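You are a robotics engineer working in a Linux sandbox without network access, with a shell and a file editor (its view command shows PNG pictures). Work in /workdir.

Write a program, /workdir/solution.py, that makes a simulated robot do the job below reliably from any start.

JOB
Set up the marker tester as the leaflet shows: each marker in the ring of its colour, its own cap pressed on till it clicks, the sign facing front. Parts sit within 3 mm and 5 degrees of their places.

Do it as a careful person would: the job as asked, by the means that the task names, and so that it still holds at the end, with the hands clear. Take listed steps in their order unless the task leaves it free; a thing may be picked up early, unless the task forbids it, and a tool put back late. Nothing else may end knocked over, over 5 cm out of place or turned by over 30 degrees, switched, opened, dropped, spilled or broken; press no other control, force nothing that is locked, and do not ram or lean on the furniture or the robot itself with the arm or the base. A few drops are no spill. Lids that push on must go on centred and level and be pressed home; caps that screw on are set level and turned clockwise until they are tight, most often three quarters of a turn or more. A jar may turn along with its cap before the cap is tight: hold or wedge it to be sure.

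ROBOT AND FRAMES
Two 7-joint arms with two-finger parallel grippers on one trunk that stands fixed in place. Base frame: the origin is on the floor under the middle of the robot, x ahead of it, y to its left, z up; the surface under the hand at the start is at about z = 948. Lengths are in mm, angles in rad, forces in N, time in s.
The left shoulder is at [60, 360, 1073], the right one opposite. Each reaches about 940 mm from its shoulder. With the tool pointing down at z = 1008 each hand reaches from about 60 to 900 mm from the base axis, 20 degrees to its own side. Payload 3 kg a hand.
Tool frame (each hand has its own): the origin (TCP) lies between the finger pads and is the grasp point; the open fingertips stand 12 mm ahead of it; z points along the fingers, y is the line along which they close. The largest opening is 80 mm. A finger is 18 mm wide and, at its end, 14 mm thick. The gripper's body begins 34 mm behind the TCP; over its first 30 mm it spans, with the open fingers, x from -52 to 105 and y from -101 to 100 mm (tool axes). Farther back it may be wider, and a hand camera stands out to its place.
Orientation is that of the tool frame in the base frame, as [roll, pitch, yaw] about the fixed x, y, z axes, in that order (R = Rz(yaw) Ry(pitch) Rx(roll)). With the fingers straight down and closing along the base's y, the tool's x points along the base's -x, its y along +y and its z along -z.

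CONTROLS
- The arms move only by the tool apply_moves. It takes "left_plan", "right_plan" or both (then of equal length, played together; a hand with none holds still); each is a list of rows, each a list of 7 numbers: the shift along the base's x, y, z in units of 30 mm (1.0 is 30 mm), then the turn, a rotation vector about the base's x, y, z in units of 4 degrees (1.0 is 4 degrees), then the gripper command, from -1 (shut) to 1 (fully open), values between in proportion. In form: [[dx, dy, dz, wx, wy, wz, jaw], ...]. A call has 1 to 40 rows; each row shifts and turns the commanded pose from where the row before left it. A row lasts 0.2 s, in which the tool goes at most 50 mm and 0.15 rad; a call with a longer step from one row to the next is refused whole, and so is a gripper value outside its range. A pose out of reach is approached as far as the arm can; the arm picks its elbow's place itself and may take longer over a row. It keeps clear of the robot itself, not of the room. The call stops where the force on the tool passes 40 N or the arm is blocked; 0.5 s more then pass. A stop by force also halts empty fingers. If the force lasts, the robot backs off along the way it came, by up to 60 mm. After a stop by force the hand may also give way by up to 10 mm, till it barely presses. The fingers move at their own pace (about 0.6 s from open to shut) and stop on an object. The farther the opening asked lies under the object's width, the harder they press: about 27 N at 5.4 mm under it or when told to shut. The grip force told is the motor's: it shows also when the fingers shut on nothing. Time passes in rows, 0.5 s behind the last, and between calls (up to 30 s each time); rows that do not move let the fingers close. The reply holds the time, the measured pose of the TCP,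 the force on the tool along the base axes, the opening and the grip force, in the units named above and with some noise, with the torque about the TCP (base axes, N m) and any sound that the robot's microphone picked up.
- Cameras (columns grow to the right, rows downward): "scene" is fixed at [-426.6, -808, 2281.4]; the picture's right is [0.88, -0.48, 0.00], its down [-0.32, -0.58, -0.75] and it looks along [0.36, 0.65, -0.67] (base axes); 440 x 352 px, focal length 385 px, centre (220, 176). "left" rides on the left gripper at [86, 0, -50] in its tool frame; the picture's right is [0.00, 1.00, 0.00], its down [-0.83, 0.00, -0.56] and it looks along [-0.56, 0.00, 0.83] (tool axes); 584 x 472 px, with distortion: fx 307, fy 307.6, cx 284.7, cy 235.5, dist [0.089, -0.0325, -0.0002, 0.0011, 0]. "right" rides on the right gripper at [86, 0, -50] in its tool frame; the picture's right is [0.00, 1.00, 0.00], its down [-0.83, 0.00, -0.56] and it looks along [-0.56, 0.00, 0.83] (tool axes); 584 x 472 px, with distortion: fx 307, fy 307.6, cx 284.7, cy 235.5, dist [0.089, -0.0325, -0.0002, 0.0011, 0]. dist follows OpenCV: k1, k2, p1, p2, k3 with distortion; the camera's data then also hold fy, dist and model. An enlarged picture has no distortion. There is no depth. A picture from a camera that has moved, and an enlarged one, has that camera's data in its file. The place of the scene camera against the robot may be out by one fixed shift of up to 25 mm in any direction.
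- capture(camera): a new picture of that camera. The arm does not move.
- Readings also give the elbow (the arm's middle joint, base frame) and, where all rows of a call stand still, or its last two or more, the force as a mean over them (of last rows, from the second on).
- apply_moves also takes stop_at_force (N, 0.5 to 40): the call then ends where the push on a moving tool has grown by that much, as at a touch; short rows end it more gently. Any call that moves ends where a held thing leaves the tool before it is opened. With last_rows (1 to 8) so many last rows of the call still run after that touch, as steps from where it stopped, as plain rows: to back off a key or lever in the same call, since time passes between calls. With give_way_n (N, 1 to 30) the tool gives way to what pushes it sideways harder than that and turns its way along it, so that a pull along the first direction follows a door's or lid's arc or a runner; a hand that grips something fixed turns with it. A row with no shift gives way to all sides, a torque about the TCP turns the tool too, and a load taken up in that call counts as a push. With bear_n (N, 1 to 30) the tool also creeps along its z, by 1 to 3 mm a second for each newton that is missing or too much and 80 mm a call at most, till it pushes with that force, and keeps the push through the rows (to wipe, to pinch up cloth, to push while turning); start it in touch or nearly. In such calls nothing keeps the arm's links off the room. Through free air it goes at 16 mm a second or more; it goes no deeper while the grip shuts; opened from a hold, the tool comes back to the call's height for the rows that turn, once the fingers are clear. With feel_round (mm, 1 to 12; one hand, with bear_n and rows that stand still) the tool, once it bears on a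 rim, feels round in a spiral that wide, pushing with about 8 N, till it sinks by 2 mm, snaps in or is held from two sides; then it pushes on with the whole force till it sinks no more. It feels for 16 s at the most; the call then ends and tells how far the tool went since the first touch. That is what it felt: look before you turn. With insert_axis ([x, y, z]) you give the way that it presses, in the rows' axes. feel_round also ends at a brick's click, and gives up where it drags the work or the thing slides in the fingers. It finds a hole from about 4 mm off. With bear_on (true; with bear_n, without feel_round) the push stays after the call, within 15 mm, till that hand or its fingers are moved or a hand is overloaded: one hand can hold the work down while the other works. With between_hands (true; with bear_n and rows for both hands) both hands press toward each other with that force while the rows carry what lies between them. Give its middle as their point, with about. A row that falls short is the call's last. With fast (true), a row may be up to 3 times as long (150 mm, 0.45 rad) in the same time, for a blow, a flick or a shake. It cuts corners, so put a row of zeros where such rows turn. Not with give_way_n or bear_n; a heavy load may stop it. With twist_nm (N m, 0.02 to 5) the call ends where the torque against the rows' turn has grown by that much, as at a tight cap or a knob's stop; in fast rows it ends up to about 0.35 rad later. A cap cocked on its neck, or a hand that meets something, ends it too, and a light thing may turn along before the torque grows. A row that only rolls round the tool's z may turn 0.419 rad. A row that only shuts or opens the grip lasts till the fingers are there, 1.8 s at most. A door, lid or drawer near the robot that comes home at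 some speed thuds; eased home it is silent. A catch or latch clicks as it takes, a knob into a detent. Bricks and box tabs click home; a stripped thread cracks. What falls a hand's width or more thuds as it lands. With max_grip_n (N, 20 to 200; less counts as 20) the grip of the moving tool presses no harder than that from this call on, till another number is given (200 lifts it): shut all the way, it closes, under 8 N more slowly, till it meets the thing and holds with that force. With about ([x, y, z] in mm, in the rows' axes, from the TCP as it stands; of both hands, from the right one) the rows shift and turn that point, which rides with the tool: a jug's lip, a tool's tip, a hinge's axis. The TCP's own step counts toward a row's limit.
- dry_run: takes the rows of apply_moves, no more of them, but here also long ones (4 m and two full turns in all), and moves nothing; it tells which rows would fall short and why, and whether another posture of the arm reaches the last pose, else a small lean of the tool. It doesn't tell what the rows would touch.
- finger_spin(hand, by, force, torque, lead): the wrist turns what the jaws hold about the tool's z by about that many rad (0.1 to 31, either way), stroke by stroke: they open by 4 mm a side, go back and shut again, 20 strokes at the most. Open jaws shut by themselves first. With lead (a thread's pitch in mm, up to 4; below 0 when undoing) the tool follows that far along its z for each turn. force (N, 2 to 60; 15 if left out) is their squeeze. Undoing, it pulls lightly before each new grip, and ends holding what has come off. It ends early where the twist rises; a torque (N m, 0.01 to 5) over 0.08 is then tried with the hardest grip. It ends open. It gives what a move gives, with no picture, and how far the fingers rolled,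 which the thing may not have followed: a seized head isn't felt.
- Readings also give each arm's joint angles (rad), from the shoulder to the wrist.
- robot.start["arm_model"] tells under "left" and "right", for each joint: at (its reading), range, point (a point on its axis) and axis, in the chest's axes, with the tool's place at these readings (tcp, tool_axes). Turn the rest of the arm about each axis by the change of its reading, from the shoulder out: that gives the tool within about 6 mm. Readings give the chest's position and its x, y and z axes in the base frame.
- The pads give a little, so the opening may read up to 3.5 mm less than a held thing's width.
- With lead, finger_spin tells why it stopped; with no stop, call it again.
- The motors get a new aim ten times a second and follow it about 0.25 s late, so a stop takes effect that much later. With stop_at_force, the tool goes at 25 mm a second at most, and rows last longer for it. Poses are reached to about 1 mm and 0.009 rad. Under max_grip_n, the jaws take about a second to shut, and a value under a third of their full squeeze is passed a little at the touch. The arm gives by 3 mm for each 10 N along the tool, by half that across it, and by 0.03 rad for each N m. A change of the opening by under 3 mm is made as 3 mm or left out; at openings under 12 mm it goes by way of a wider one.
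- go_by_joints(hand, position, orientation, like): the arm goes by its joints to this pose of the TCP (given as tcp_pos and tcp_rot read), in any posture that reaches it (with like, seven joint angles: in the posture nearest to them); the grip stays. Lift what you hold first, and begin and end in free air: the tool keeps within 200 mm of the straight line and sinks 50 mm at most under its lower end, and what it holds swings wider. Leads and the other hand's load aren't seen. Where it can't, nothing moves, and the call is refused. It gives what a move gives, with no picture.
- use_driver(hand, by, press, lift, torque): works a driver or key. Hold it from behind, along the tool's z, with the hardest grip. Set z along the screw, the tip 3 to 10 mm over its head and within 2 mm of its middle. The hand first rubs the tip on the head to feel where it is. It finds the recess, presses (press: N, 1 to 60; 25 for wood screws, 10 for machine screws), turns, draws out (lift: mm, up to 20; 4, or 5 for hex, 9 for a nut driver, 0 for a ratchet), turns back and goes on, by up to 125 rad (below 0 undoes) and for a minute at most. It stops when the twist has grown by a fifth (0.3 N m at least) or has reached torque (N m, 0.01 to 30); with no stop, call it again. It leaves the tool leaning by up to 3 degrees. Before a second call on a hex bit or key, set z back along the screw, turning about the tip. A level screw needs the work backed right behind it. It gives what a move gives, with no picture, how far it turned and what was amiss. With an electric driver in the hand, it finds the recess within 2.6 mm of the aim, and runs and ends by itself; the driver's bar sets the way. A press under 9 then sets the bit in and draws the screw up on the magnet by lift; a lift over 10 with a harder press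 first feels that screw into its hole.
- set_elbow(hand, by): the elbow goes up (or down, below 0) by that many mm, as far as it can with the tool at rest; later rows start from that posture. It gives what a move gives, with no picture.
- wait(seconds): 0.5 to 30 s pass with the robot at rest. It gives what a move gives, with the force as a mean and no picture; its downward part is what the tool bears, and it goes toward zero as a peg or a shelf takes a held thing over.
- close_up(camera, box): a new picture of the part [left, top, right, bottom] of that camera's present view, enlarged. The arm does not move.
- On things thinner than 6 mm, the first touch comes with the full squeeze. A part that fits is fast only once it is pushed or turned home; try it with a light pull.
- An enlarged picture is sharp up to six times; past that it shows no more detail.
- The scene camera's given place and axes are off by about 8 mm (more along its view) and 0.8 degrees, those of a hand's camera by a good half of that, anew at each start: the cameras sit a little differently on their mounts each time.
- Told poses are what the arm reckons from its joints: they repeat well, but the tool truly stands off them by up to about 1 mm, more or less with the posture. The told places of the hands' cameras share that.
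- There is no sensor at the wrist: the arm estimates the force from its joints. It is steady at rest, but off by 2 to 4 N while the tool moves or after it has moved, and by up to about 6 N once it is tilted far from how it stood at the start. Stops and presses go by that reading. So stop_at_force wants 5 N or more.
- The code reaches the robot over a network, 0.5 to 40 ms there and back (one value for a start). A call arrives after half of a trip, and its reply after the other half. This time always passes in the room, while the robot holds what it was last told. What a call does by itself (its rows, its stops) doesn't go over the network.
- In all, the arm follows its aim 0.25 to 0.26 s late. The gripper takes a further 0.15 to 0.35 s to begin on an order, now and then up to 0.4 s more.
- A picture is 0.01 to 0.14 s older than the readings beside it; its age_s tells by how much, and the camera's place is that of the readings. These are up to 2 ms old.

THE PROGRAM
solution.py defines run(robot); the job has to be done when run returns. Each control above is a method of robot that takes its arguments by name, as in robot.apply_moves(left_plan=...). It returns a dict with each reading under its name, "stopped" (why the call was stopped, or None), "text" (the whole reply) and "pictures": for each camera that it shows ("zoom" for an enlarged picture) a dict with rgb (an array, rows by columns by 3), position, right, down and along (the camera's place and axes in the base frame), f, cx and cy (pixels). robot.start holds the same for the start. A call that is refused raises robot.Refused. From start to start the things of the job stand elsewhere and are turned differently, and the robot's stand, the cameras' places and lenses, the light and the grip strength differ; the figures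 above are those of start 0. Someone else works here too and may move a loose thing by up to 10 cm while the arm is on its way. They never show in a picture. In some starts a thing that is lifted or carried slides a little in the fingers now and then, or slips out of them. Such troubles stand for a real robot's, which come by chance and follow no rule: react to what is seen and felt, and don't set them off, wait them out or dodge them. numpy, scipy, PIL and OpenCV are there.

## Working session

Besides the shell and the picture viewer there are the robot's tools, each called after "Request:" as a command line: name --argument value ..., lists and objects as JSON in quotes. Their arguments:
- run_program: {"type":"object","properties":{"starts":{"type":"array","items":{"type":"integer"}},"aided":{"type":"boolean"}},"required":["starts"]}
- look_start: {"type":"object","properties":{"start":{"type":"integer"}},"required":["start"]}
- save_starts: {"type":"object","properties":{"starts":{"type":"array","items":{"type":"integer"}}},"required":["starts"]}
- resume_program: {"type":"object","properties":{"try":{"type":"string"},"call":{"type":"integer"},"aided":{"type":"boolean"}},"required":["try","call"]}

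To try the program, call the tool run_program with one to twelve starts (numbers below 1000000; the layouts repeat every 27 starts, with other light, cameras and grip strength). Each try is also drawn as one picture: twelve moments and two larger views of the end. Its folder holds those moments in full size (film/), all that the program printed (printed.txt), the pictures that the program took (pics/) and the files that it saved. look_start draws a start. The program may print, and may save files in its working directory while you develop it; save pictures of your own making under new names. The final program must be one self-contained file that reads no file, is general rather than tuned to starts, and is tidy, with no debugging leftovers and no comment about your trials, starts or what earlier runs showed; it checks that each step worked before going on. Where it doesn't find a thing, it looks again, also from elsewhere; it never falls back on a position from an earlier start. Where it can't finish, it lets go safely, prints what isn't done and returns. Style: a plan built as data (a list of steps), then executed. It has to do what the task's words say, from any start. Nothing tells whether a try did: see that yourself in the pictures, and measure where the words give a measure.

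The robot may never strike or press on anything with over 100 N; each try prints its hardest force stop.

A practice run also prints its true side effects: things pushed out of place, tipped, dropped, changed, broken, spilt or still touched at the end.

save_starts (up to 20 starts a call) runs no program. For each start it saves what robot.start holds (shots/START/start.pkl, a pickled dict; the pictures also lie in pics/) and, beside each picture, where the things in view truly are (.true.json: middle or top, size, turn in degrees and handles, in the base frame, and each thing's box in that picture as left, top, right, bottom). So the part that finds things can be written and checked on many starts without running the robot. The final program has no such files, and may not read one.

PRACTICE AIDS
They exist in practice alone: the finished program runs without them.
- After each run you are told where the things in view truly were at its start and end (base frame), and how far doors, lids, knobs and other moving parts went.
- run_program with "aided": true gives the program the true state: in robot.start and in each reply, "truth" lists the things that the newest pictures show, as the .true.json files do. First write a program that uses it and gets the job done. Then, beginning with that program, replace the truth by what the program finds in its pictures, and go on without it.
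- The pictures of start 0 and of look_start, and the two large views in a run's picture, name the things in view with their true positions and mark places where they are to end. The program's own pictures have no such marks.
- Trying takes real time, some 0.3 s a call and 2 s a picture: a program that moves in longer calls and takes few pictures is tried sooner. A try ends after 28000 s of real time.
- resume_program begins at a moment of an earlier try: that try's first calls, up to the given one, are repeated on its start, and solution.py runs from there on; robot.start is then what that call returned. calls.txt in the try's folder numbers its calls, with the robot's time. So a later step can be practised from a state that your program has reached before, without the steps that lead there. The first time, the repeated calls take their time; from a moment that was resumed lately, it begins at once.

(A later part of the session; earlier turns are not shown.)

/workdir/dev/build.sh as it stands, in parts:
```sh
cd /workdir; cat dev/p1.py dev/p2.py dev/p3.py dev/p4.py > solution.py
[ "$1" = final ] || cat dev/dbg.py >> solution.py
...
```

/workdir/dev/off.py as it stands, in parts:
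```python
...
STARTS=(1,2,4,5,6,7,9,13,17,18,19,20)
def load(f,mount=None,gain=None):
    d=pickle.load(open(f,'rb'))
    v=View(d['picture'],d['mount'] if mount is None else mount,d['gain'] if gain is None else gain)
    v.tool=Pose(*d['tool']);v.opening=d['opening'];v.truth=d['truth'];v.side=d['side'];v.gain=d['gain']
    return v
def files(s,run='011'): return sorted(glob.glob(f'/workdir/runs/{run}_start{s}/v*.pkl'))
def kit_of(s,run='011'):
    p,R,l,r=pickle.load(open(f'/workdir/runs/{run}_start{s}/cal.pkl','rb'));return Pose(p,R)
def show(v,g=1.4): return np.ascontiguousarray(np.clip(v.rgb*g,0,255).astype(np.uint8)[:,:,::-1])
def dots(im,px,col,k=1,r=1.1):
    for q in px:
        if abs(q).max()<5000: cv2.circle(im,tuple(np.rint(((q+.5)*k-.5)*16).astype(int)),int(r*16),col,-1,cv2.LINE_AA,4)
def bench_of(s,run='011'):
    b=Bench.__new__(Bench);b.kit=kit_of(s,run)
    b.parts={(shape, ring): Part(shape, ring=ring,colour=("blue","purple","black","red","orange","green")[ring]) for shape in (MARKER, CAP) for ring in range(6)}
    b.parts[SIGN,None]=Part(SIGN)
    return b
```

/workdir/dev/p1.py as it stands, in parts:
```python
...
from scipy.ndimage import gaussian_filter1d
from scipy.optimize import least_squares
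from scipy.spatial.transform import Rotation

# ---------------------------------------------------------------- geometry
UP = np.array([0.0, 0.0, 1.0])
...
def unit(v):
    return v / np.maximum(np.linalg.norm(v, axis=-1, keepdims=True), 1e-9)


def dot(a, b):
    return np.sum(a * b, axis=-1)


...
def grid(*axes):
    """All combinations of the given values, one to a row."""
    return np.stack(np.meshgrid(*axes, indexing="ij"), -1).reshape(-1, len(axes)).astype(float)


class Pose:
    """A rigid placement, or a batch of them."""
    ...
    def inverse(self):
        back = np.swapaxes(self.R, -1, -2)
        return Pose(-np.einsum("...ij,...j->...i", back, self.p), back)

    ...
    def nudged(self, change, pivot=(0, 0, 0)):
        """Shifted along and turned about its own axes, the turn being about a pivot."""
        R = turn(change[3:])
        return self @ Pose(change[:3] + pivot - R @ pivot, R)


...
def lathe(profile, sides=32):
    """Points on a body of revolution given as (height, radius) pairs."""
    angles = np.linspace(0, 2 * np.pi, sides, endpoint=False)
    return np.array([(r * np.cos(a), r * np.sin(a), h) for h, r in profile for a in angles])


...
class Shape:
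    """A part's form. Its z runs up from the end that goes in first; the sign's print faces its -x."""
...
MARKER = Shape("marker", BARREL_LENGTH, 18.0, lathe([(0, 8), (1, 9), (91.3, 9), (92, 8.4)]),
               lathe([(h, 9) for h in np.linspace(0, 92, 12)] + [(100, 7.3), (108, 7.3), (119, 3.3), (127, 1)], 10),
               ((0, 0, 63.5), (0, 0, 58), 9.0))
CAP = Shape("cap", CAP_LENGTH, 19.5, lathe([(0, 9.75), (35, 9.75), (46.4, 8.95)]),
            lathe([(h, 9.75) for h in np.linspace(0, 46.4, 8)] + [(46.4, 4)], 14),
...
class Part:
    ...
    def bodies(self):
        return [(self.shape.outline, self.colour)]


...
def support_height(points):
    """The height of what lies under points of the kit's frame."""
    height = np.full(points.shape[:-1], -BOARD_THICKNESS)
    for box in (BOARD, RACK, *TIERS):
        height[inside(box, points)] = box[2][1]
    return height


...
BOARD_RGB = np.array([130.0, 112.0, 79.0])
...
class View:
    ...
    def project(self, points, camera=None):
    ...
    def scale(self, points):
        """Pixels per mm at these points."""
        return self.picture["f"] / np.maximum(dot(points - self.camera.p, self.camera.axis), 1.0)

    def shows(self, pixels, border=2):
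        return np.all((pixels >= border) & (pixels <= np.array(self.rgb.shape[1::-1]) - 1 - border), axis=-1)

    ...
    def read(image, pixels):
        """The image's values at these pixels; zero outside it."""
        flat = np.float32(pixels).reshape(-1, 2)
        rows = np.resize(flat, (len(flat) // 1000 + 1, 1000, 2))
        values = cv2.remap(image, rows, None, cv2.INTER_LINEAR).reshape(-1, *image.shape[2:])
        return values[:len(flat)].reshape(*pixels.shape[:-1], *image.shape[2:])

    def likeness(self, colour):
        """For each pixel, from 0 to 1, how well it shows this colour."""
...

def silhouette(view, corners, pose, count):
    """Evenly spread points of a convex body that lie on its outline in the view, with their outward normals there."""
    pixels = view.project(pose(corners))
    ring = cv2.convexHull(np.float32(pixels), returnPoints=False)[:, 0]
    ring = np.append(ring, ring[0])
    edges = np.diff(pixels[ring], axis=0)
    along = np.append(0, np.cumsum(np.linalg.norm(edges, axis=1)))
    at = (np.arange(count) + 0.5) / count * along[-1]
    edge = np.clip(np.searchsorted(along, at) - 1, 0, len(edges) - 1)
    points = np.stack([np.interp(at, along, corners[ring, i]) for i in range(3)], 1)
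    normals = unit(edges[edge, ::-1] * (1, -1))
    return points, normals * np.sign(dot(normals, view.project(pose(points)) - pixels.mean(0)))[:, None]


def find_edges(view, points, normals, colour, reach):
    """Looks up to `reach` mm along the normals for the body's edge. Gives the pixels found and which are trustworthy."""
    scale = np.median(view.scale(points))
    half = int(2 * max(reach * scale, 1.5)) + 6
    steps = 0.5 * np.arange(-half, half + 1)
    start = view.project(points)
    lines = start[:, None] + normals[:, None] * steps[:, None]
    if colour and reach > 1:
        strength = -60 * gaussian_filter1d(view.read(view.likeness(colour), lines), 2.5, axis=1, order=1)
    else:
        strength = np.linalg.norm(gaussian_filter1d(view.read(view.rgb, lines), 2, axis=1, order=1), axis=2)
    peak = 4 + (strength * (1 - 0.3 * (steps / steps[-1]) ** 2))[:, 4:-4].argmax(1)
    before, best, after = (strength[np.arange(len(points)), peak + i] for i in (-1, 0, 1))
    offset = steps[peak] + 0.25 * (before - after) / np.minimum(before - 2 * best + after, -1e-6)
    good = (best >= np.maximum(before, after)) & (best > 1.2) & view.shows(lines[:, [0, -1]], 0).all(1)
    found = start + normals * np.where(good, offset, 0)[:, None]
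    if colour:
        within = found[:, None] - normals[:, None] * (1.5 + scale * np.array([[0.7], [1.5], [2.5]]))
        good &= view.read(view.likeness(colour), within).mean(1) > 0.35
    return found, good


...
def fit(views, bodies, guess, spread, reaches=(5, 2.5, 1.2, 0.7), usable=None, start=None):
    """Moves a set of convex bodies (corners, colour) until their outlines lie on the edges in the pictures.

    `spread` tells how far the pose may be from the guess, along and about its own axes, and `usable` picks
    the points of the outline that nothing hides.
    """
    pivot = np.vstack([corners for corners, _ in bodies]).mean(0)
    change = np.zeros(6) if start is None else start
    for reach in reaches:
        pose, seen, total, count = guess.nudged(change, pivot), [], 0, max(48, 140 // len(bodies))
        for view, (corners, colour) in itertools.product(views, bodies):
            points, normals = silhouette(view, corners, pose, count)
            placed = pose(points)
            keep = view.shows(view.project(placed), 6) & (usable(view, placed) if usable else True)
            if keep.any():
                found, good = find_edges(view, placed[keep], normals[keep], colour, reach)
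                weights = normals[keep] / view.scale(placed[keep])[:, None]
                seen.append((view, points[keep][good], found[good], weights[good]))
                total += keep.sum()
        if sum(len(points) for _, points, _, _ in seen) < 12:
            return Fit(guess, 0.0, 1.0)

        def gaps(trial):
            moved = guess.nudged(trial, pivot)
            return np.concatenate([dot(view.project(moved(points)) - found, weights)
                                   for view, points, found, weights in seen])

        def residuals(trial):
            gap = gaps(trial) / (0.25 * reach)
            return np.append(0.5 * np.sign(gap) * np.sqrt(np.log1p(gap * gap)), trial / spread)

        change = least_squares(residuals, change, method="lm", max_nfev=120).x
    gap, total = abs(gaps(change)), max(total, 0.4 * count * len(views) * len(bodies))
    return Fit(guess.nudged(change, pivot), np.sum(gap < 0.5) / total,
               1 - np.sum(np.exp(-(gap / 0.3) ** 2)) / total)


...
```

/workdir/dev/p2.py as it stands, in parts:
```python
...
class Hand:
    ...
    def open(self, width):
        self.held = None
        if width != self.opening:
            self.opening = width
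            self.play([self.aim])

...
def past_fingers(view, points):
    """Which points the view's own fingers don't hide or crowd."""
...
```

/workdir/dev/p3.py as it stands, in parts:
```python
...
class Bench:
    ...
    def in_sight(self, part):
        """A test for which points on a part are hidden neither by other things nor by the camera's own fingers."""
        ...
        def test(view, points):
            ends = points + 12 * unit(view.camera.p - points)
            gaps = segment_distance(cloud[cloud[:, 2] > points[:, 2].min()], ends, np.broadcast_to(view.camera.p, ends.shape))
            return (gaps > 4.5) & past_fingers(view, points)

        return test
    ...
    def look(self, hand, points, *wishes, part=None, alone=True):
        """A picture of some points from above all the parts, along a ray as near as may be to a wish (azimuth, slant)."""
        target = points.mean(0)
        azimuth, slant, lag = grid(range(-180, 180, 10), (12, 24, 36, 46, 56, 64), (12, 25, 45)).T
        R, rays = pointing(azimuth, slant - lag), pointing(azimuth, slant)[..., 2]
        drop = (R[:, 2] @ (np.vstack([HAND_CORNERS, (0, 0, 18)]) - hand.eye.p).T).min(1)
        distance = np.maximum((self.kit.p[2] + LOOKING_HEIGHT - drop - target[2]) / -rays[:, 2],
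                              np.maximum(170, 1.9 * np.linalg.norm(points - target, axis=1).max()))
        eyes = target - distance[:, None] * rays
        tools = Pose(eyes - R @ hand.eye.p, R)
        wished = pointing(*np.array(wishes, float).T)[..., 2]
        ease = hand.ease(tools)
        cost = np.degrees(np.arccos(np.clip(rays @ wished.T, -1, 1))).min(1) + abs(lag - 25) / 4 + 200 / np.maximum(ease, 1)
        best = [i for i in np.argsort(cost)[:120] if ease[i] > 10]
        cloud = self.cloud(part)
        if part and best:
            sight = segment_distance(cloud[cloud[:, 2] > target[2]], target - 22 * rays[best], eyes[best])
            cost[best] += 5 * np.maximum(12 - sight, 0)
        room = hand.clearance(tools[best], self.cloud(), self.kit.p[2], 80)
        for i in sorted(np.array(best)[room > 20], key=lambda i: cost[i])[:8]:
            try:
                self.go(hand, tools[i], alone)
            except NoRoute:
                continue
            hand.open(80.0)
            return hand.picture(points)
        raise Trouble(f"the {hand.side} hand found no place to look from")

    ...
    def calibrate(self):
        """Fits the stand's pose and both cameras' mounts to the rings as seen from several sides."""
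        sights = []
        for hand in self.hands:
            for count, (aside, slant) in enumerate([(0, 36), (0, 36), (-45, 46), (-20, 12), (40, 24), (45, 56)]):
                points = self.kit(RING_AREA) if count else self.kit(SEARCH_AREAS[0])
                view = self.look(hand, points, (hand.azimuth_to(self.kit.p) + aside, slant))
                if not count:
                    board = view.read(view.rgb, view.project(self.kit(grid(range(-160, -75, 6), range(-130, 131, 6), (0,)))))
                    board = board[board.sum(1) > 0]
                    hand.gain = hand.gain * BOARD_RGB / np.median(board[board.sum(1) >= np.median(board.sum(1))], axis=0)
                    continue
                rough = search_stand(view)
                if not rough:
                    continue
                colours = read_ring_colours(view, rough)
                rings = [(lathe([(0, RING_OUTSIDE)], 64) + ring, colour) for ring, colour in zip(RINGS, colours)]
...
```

View /tmp/m.png

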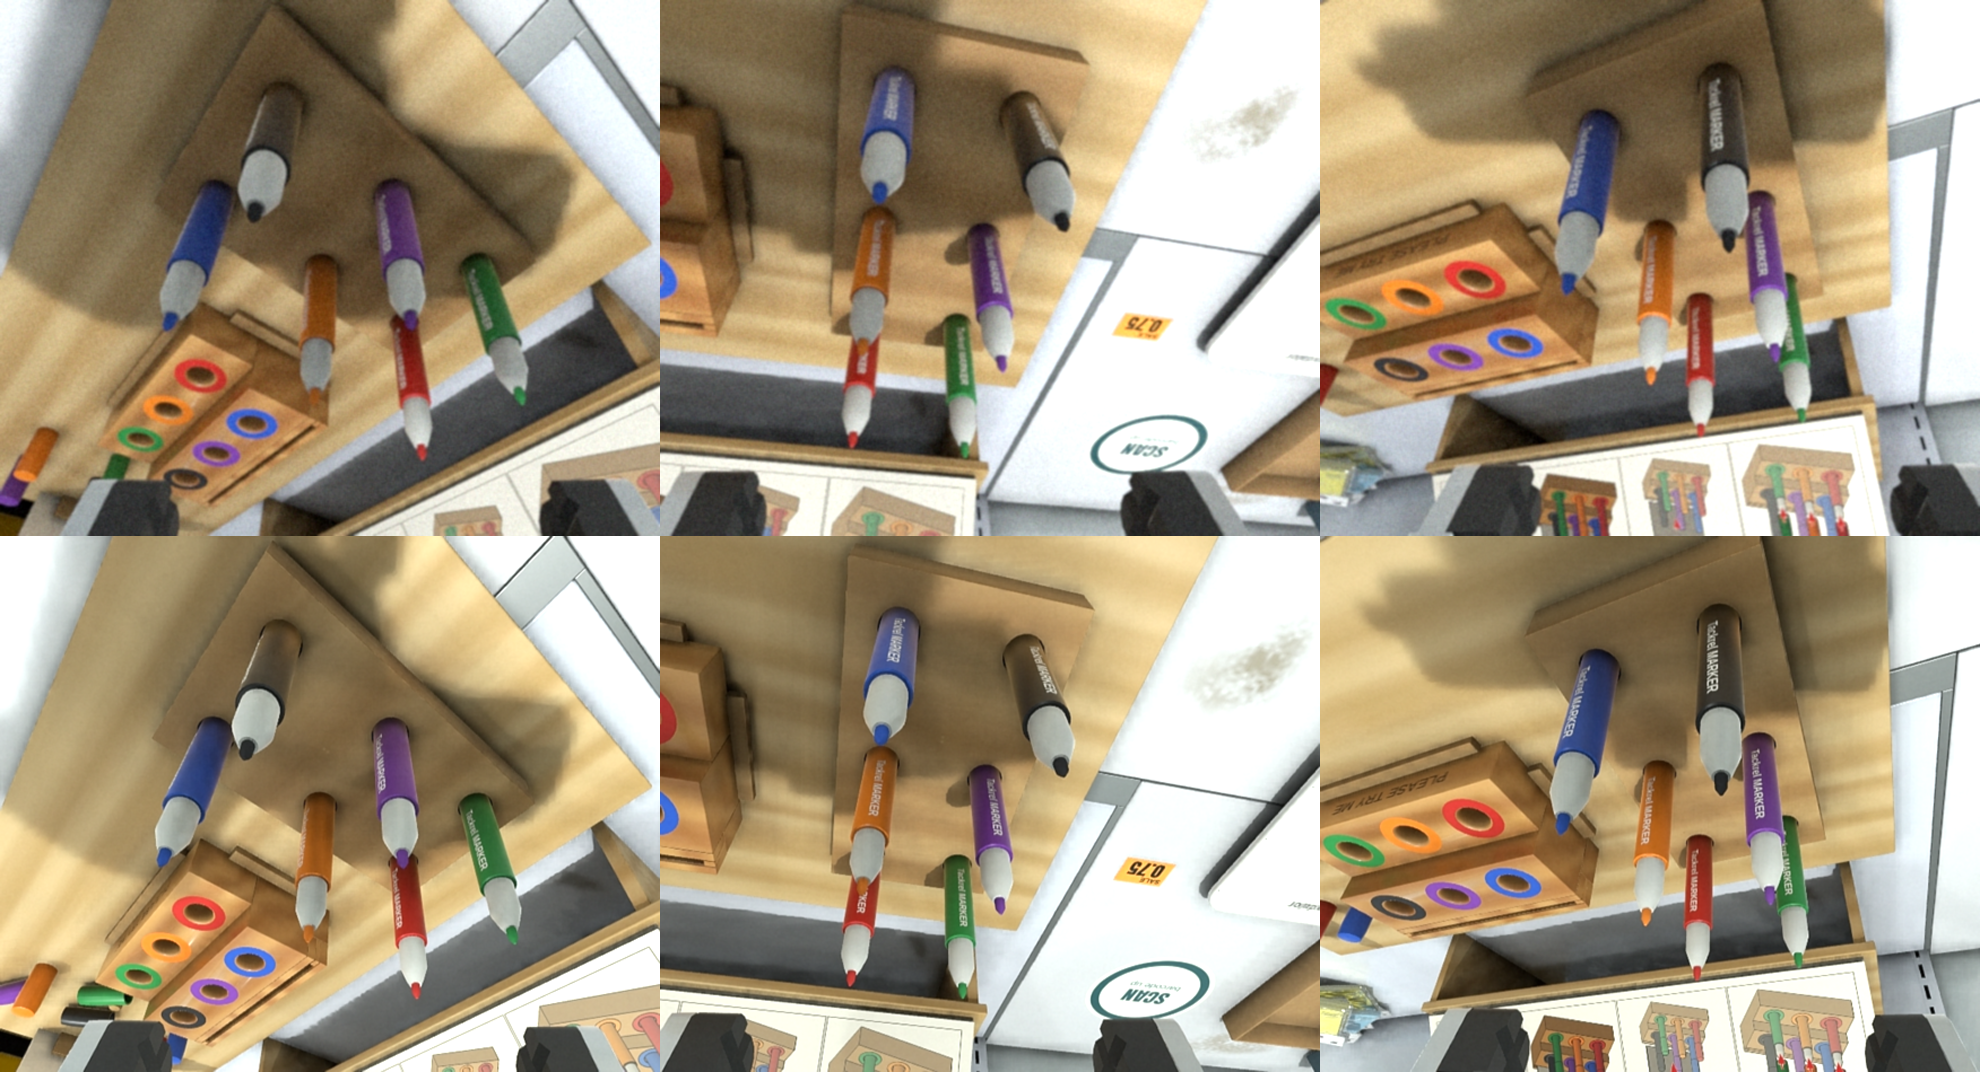

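```bash
cd /workdir && python3 - <<'E'
exec(open('/workdir/dev/off.py').read())
ims=[]
for s in STARTS:
    kit=kit_of(s);fs=files(s);out=[]
    for k,rest in ((1,range(2,7)),(7,range(8,13))):
        v=load(fs[k],gain=1.0)
        pts=kit(grid(range(-160,131,5),range(-300,301,5),(0,)))
        px=v.project(pts);b=v.read(v.rgb,px)[v.shows(px)]
        g=b[:,1]; wood=(b[:,0]>b[:,2]*1.25)
        q=np.percentile(g[wood],[25,50,70,80,90,97])
        sel=wood&(g>q[2])&(g<q[4])
        old=load(fs[k+1]).gain
        out.append('%s %s old %s'%(q.round(0),np.median(b[sel],0).round(0),(BOARD_RGB/old).round(0)))
        if s in (1,2,18,19): ims.append(cv2.resize(show(v),(438,354)))
    print(s,' | '.join(out))
cv2.imwrite('/tmp/m.png',np.vstack([np.hstack(ims[i:i+4]) for i in (0,4)]))
E
```

```text
1 [ 80. 101. 114. 120. 126. 137.] [138. 120.  91.] old [144. 125.  95.] | [ 88. 114. 126. 131. 140. 150.] [154. 131.  99.] old [161. 141. 112.]
2 [ 68.  88.  98. 103. 109. 120.] [123. 103.  74.] old [120. 103.  73.] | [ 75.  98. 110. 116. 124. 135.] [132. 116.  84.] old [141. 128.  97.]
4 [ 68.  89. 101. 105. 111. 118.] [120. 105.  75.] old [119. 104.  73.] | [ 77. 101. 112. 117. 124. 131.] [133. 117.  84.] old [141. 127.  94.]
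5 [ 63.  83.  92.  97. 101. 107.] [112.  97.  71.] old [115.  99.  73.] | [ 75. 102. 112. 117. 123. 132.] [138. 117.  85.] old [146. 127.  95.]
6 [ 75.  96. 107. 113. 119. 130.] [135. 113.  78.] old [140. 117.  79.] | [ 88. 112. 125. 130. 140. 147.] [147. 130.  92.] old [157. 143. 104.]
7 [ 73.  94. 106. 112. 121. 129.] [123. 112.  84.] old [119. 109.  80.] | [ 83. 110. 124. 130. 137. 144.] [150. 130.  94.] old [157. 138. 101.]
9 [ 71.  89.  98. 103. 108. 116.] [120. 103.  72.] old [124. 105.  74.] | [ 75.  96. 108. 114. 123. 131.] [134. 114.  83.] old [144. 128.  96.]
13 [ 65.  89. 100. 105. 113. 121.] [121. 105.  77.] old [119. 104.  77.] | [ 93. 118. 135. 141. 149. 157.] [161. 141. 102.] old [166. 145. 106.]
17 [ 77.  98. 108. 113. 120. 127.] [131. 113.  80.] old [132. 114.  80.] | [ 75.  97. 108. 112. 118. 127.] [131. 112.  78.] old [138. 120.  86.]
18 [ 80. 103. 115. 121. 128. 136.] [139. 121.  83.] old [143. 125.  86.] | [ 82. 111. 123. 128. 135. 143.] [142. 128.  91.] old [152. 140. 104.]
19 [ 72.  89.  99. 105. 111. 119.] [117. 105.  73.] old [119. 106.  73.] | [ 76. 103. 112. 117. 124. 131.] [142. 117.  80.] old [147. 124.  85.]
20 [ 81. 102. 115. 121. 127. 135.] [145. 121.  88.] old [143. 119.  85.] | [ 93. 123. 137. 142. 150. 161.] [168. 142. 104.] old [178. 156. 116.]
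```

View /tmp/m.png

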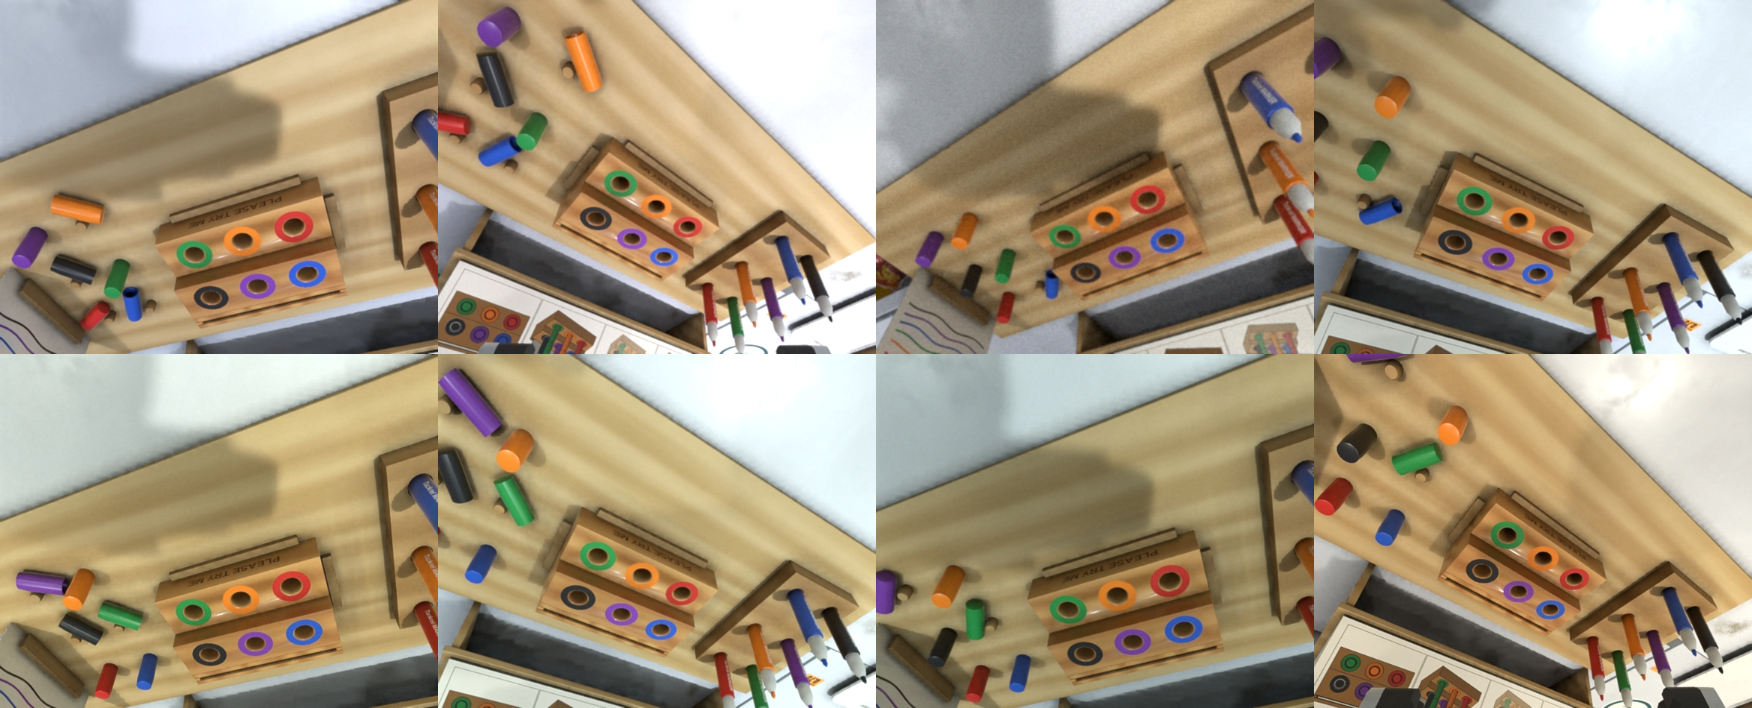

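```bash
cd /workdir && python3 - <<'E'
exec(open('/workdir/dev/off.py').read())
# rectify side profile of the nearest markers
ims=[]
for s in (18,17,1):
    v=load(files(s)[-1]);kit=kit_of(s)
    for xy in ((-91,175),(-91,235)):
        foot=kit((*xy,0))
        ray=unit(foot+100*UP-v.camera.p);ac=unit(np.cross(ray,UP))
        hs=np.arange(135,80,-.1);ts=np.arange(-13,13,.1)
        P=foot+hs[:,None,None]*UP+ts[None,:,None]*ac
        im=np.ascontiguousarray(np.clip(v.read(v.rgb,v.project(P))*1.6,0,255).astype(np.uint8)[:,:,::-1])
        for h in (92,100,108,119,127): cv2.line(im,(0,int((135-h)*10)),(20,int((135-h)*10)),(0,255,255),1);cv2.putText(im,str(h),(0,int((135-h)*10)-2),0,.4,(0,255,255),1)
        pose=Pose(foot)
        for prof in ([(0, 8), (1, 9), (91.3, 9), (92, 8.4)],[(92,7.3),(108,7.3),(119,3.3)],[(119,3),(122,2.7),(127,1)]):
            pts,_=silhouette(v,lathe(prof),pose,120)
            Q=pose(pts);n=np.cross(ac,UP);d=Q-v.camera.p;Q=v.camera.p+d*(dot(foot-v.camera.p,n)/dot(d,n))[:,None]
            dots(im,np.stack([(dot(Q-foot,ac)+13)*10,(135-(Q-foot)[:,2])*10],1),(0,255,0))
        ims.append(im)
cv2.imwrite('/tmp/m.png',np.hstack(ims))
E
```

```text
(no output)
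```

View /tmp/m.png

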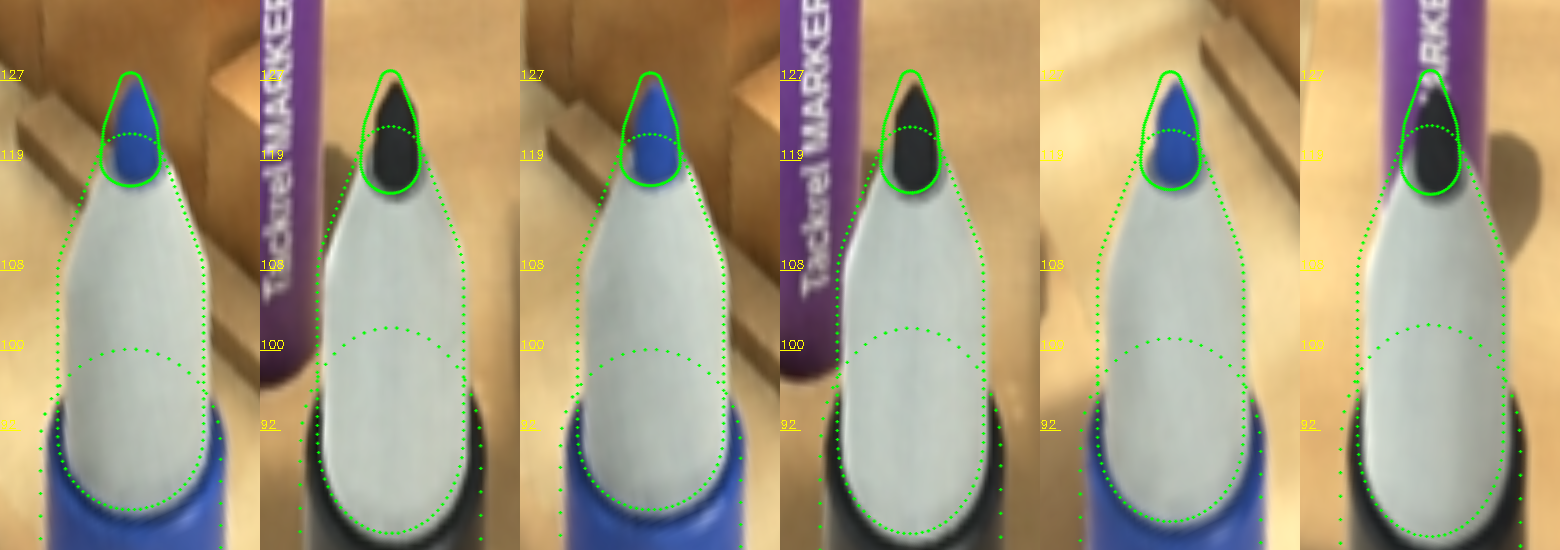

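```bash
cd /workdir && python3 - <<'E'
import re
p=open('dev/p1.py').read()
p=p.replace("from scipy.optimize import least_squares\n","from scipy.optimize import least_squares\nfrom scipy.spatial import ConvexHull\n")
p=p.replace('''CAP = Shape("cap"''','''NECK, NIB = lathe([(92, 7.25), (108, 7.25), (118.5, 3)]), lathe([(118.5, 2.3), (122, 2.3), (127, 0.6)], 12)
CAP = Shape("cap"''')
p=p.replace('''        return [(self.shape.outline, self.colour)]
''','''        """The convex pieces that show in a picture, as corners and colour."""
        return [(self.shape.outline, self.colour)] + [(NECK, "white"), (NIB, self.colour)] * (self.shape is MARKER)
''')
old=p[p.index('def silhouette('):p.index('def find_edges(')]
new='''def silhouette(view, bodies, pose, spacing):
    """For each convex body: its colour, points on its outline that no nearer body hides, and their outward normals."""
    nearer = []
    for corners, colour in sorted(bodies, key=lambda body: np.linalg.norm(pose(body[0].mean(0)) - view.camera.p)):
        pixels = view.project(pose(corners))
        hull = ConvexHull(pixels, qhull_options="QJ")
        ring = np.append(hull.vertices, hull.vertices[0])
        edges = np.diff(pixels[ring], axis=0)
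        along = np.append(0, np.cumsum(np.linalg.norm(edges, axis=1))) / view.scale(pose(corners.mean(0)))
        at = np.linspace(0, along[-1], int(np.clip(along[-1] / spacing, 4, 200)), endpoint=False)
        points = np.stack([np.interp(at, along, corners[ring, i]) for i in range(3)], 1)
        normals = unit(edges[np.searchsorted(along, at, "right") - 1, ::-1] * (1, -1))
        spots = view.project(pose(points))
        free = view.shows(spots, 6)
        for sides in nearer:
            free &= (spots @ sides[:, :2].T + sides[:, 2]).max(1) > 2
        nearer.append(hull.equations)
        yield colour, points[free], normals[free]


'''
p=p.replace(old,new)
p=p.replace("good &= view.read(view.likeness(colour), within).mean(1) > 0.35","good &= view.read(view.likeness(colour), within).max(1) > 0.4")
p=p.replace("np.array([[0.7], [1.5], [2.5]])","np.array([[0.5], [1.5], [2.5], [4]])")
old=p[p.index('        pose, seen, total, count = guess'):p.index('        if sum(len(points) for _, points')]
new='''        pose, seen, total = guess.nudged(change, pivot), [], 0
        for view in views:
            for colour, points, normals in silhouette(view, bodies, pose, spacing):
                placed = pose(points)
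                keep = usable(view, placed) if usable and len(points) else np.ones(len(points), bool)
                if keep.any():
                    found, good = find_edges(view, placed[keep], normals[keep], colour, reach)
                    weights = normals[keep] / view.scale(placed[keep])[:, None]
                    seen.append((view, points[keep][good], found[good], weights[good]))
                    total += keep.sum()
'''
p=p.replace(old,new)
p=p.replace('''    pivot = np.vstack([corners for corners, _ in bodies]).mean(0)
''','''    everything = np.vstack([corners for corners, _ in bodies])
    pivot, spacing = everything.mean(0), np.linalg.norm(np.ptp(everything, axis=0)) / 60
''')
p=p.replace("max(total, 0.4 * count * len(views) * len(bodies))","max(total, 50 * len(views))")
open('dev/p1.py','w').write(p)
p=open('dev/p3.py').read()
p=p.replace('''            return (gaps > 4.5) & past_fingers(view, points)
''','''            local = self.kit.inverse()(points)
            return (gaps > 4.5) & (local[:, 2] > support_height(local) - 2.5) & past_fingers(view, points)
''')
old=p[p.index("                    board = view.read("):p.index("                    continue\n                rough")]
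new='''                    pixels = view.project(self.kit(grid(range(-160, 131, 5), range(-295, 296, 5), (0,))))
                    board = view.read(view.rgb, pixels[view.shows(pixels)])
                    lit = board[np.argsort(board[:, 1])][int(0.7 * len(board)):int(0.9 * len(board))]
                    hand.gain = hand.gain * BOARD_RGB / np.median(lit, axis=0)
'''
p=p.replace(old,new)
open('dev/p3.py','w').write(p)
E
cat >> dev/off.py <<'E'
def gain_of(s,side,run='011'):
    kit=kit_of(s,run);v=load(files(s,run)[1 if side=='left' else 7],gain=1.0)
    pixels = v.project(kit(grid(range(-160, 131, 5), range(-295, 296, 5), (0,))))
    board = v.read(v.rgb, pixels[v.shows(pixels)])
    lit = board[np.argsort(board[:, 1])][int(0.7 * len(board)):int(0.9 * len(board))]
    return BOARD_RGB / np.median(lit, axis=0)
def overlay(v,bodies,pose,usable=None,reach=.7,im=None):
    im=show(v) if im is None else im
    ev=np.vstack([c for c,_ in bodies]);sp=np.linalg.norm(np.ptp(ev,axis=0))/60
    for colour,pts,nrm in silhouette(v,bodies,pose,sp):
        if not len(pts): continue
        P=pose(pts);px=v.project(P);keep=usable(v,P) if usable else np.ones(len(P),bool)
        found,good=find_edges(v,P,nrm,colour,reach);gap=abs(dot(px-found,nrm)/v.scale(P))
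        ok=good&(gap<.5)
        dots(im,px[~keep],(255,0,255));dots(im,px[keep&ok],(0,255,0));dots(im,px[keep&~ok],(0,0,255))
    return im
RACKPOS=dict(blue=(-91,175),orange=(-21,175),red=(49,175),black=(-91,235),purple=(-21,235),green=(49,235))
E
cat > /tmp/t1.py <<'E'
exec(open('/workdir/dev/off.py').read())
ims=[]
for s in STARTS:
    b=bench_of(s);g=gain_of(s,'left');vs=[load(f,gain=g) for f in files(s)[-3:]]
    ms=[b.parts[MARKER,i] for i in range(6)]
    for m in ms: m.pose=b.kit@Pose((*RACKPOS[m.colour],0))
    out=[];pics=[show(v) for v in vs]
    for m in ms:
        qs=[]
        for v,im in zip(vs,pics):
            r=fit([v],m.bodies,m.pose@Pose((1.5,-1,0)),np.array((3, 3, 0.5, 1, 1, 0.01)),usable=b.in_sight(m))
            qs.append('%.2f'%r.quality);overlay(v,m.bodies,r.pose,b.in_sight(m),im=im)
        r=fit(vs,m.bodies,m.pose@Pose((1.5,-1,0)),np.array((3, 3, 0.5, 1, 1, 0.01)),usable=b.in_sight(m))
        out.append('%s %s %s'%(m.colour[:3],' '.join(qs),(b.kit.inverse()(r.pose((0,0,80)))-(*RACKPOS[m.colour],80))))
    print(s,' | '.join(out))
    if s in (2,18): ims.append(np.hstack(pics))
cv2.imwrite('/tmp/m.png',np.vstack(ims))
E
time python3 /tmp/t1.py
```

```text
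1 blu 0.74 0.81 0.77 [-0.5 -0.3 -0.2] | pur 0.73 0.75 0.75 [-0.1 -0.5 -0.2] | bla 0.81 0.62 0.68 [-0.5 -0.4 -0.3] | red 0.79 0.90 0.76 [-0.3 -0.5  0. ] | ora 0.65 0.73 0.53 [-0.3 -0.5 -0. ] | gre 0.64 0.65 0.70 [ 0.3 -0.5  0. ]
2 blu 0.60 0.85 0.65 [ 0.3 -0.4 -0.6] | pur 0.74 0.64 0.67 [ 1.3 -0.  -0.5] | bla 0.58 0.55 0.67 [ 0.  -0.5 -0.5] | red 0.67 0.61 0.55 [ 1.6 -0.4 -0. ] | ora 0.68 0.71 0.52 [ 0.9 -0.5 -0.4] | gre 0.52 0.61 0.61 [ 2.4 -0.  -0.1]
4 blu 0.54 0.80 0.69 [-0.5  0.2  0.2] | pur 0.72 0.54 0.64 [ 0.4 -0.2 -0.1] | bla 0.52 0.51 0.66 [-0.1  0.6 -0.1] | red 0.66 0.60 0.57 [-0.2 -0.3  0.6] | ora 0.53 0.75 0.53 [-0.3 -0.3  0.3] | gre 0.54 0.55 0.65 [ 0.9 -0.3  0.1]
5 blu 0.69 0.82 0.74 [-0.6  0.3  0.2] | pur 0.78 0.73 0.71 [-0.3  0.1 -0. ] | bla 0.57 0.57 0.71 [-0.5  0.6 -0. ] | red 0.80 0.88 0.71 [-0.7 -0.1  0.1] | ora 0.66 0.83 0.64 [-0.4  0.   0.1] | gre 0.71 0.60 0.68 [-0.  -0.1  0.1]
6 blu 0.71 0.80 0.82 [-0.6  0.2 -0.2] | pur 0.77 0.60 0.73 [-0.3 -0.1 -0.3] | bla 0.69 0.58 0.70 [-0.6  0.5 -0.3] | red 0.75 0.80 0.53 [-0.7 -0.3 -0. ] | ora 0.65 0.72 0.69 [-0.6 -0.2 -0.1] | gre 0.64 0.65 0.77 [-0.4 -0.4 -0.2]
7 blu 0.70 0.81 0.71 [ 0.3 -0.3 -0.2] | pur 0.67 0.63 0.66 [ 0.8 -0.3 -0.3] | bla 0.60 0.53 0.61 [-0.1  0.3 -0.1] | red 0.81 0.72 0.60 [ 0.7 -0.5  0.3] | ora 0.61 0.69 0.62 [ 0.3 -0.5  0.1] | gre 0.64 0.58 0.72 [ 1.4 -0.5 -0.1]
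9 blu 0.62 0.85 0.62 [-0.  -0.1  0.1] | pur 0.73 0.69 0.68 [ 0.6 -0.2  0.1] | bla 0.61 0.65 0.61 [-0.2 -0.1  0.1] | red 0.68 0.65 0.52 [-0.2  0.2  0.1] | ora 0.65 0.65 0.64 [ 0.2 -0.2  0.3] | gre 0.65 0.56 0.70 [ 0.7 -0.3  0.2]
13 blu 0.75 0.90 0.81 [ 0.9 -0.1 -0.5] | pur 0.85 0.67 0.78 [ 1.4 -0.1 -0.7] | bla 0.57 0.62 0.70 [ 0.9  0.1 -0.7] | red 0.91 0.90 0.77 [ 1.8 -0.8 -0.5] | ora 0.66 0.71 0.66 [ 1.1 -0.5 -0.3] | gre 0.68 0.64 0.70 [ 2.5 -0.5 -0.6]
17 blu 0.70 0.90 0.84 [-0.3 -0.4 -0.4] | pur 0.78 0.86 0.75 [ 0.1 -0.5 -0.4] | bla 0.59 0.61 0.69 [-0.6 -0.3 -0.4] | red 0.91 0.90 0.60 [ 0.5 -0.6 -0.4] | ora 0.69 0.81 0.69 [-0.1 -0.6 -0.3] | gre 0.69 0.61 0.80 [ 1.  -0.5 -0.3]
18 blu 0.67 0.92 0.84 [-0.7 -0.2  0.1] | pur 0.75 0.77 0.72 [-0.3 -0.4  0.2] | bla 0.55 0.62 0.72 [-0.6  0.   0. ] | red 0.86 0.90 0.74 [-0.6 -0.3  0.1] | ora 0.68 0.84 0.73 [-0.7 -0.3  0.2] | gre 0.76 0.74 0.82 [ 0.  -0.5  0.1]
19 blu 0.63 0.78 0.76 [-0.9 -0.   0.8] | pur 0.79 0.71 0.77 [-0.8 -0.4  0.6] | bla 0.73 0.64 0.68 [-1.1  0.   0.7] | red 0.76 0.78 0.79 [-1.1 -0.2  0.5] | ora 0.64 0.75 0.63 [-1.1 -0.3  0.7] | gre 0.68 0.60 0.62 [-0.5 -0.4  0.5]
20 blu 0.65 0.75 0.72 [ 0.7  0.3 -0.2] | pur 0.74 0.60 0.71 [ 1.1  0.  -0.5] | bla 0.76 0.62 0.65 [ 0.6  0.7 -0.8] | red 0.83 0.81 0.56 [ 0.8 -0.2 -0.1] | ora 0.70 0.68 0.68 [ 0.9 -0.2 -0.4] | gre 0.59 0.59 0.76 [ 1.5 -0.1 -0.6]
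real	0m31.036s
user	1m0.486s
sys	0m0.218s
```

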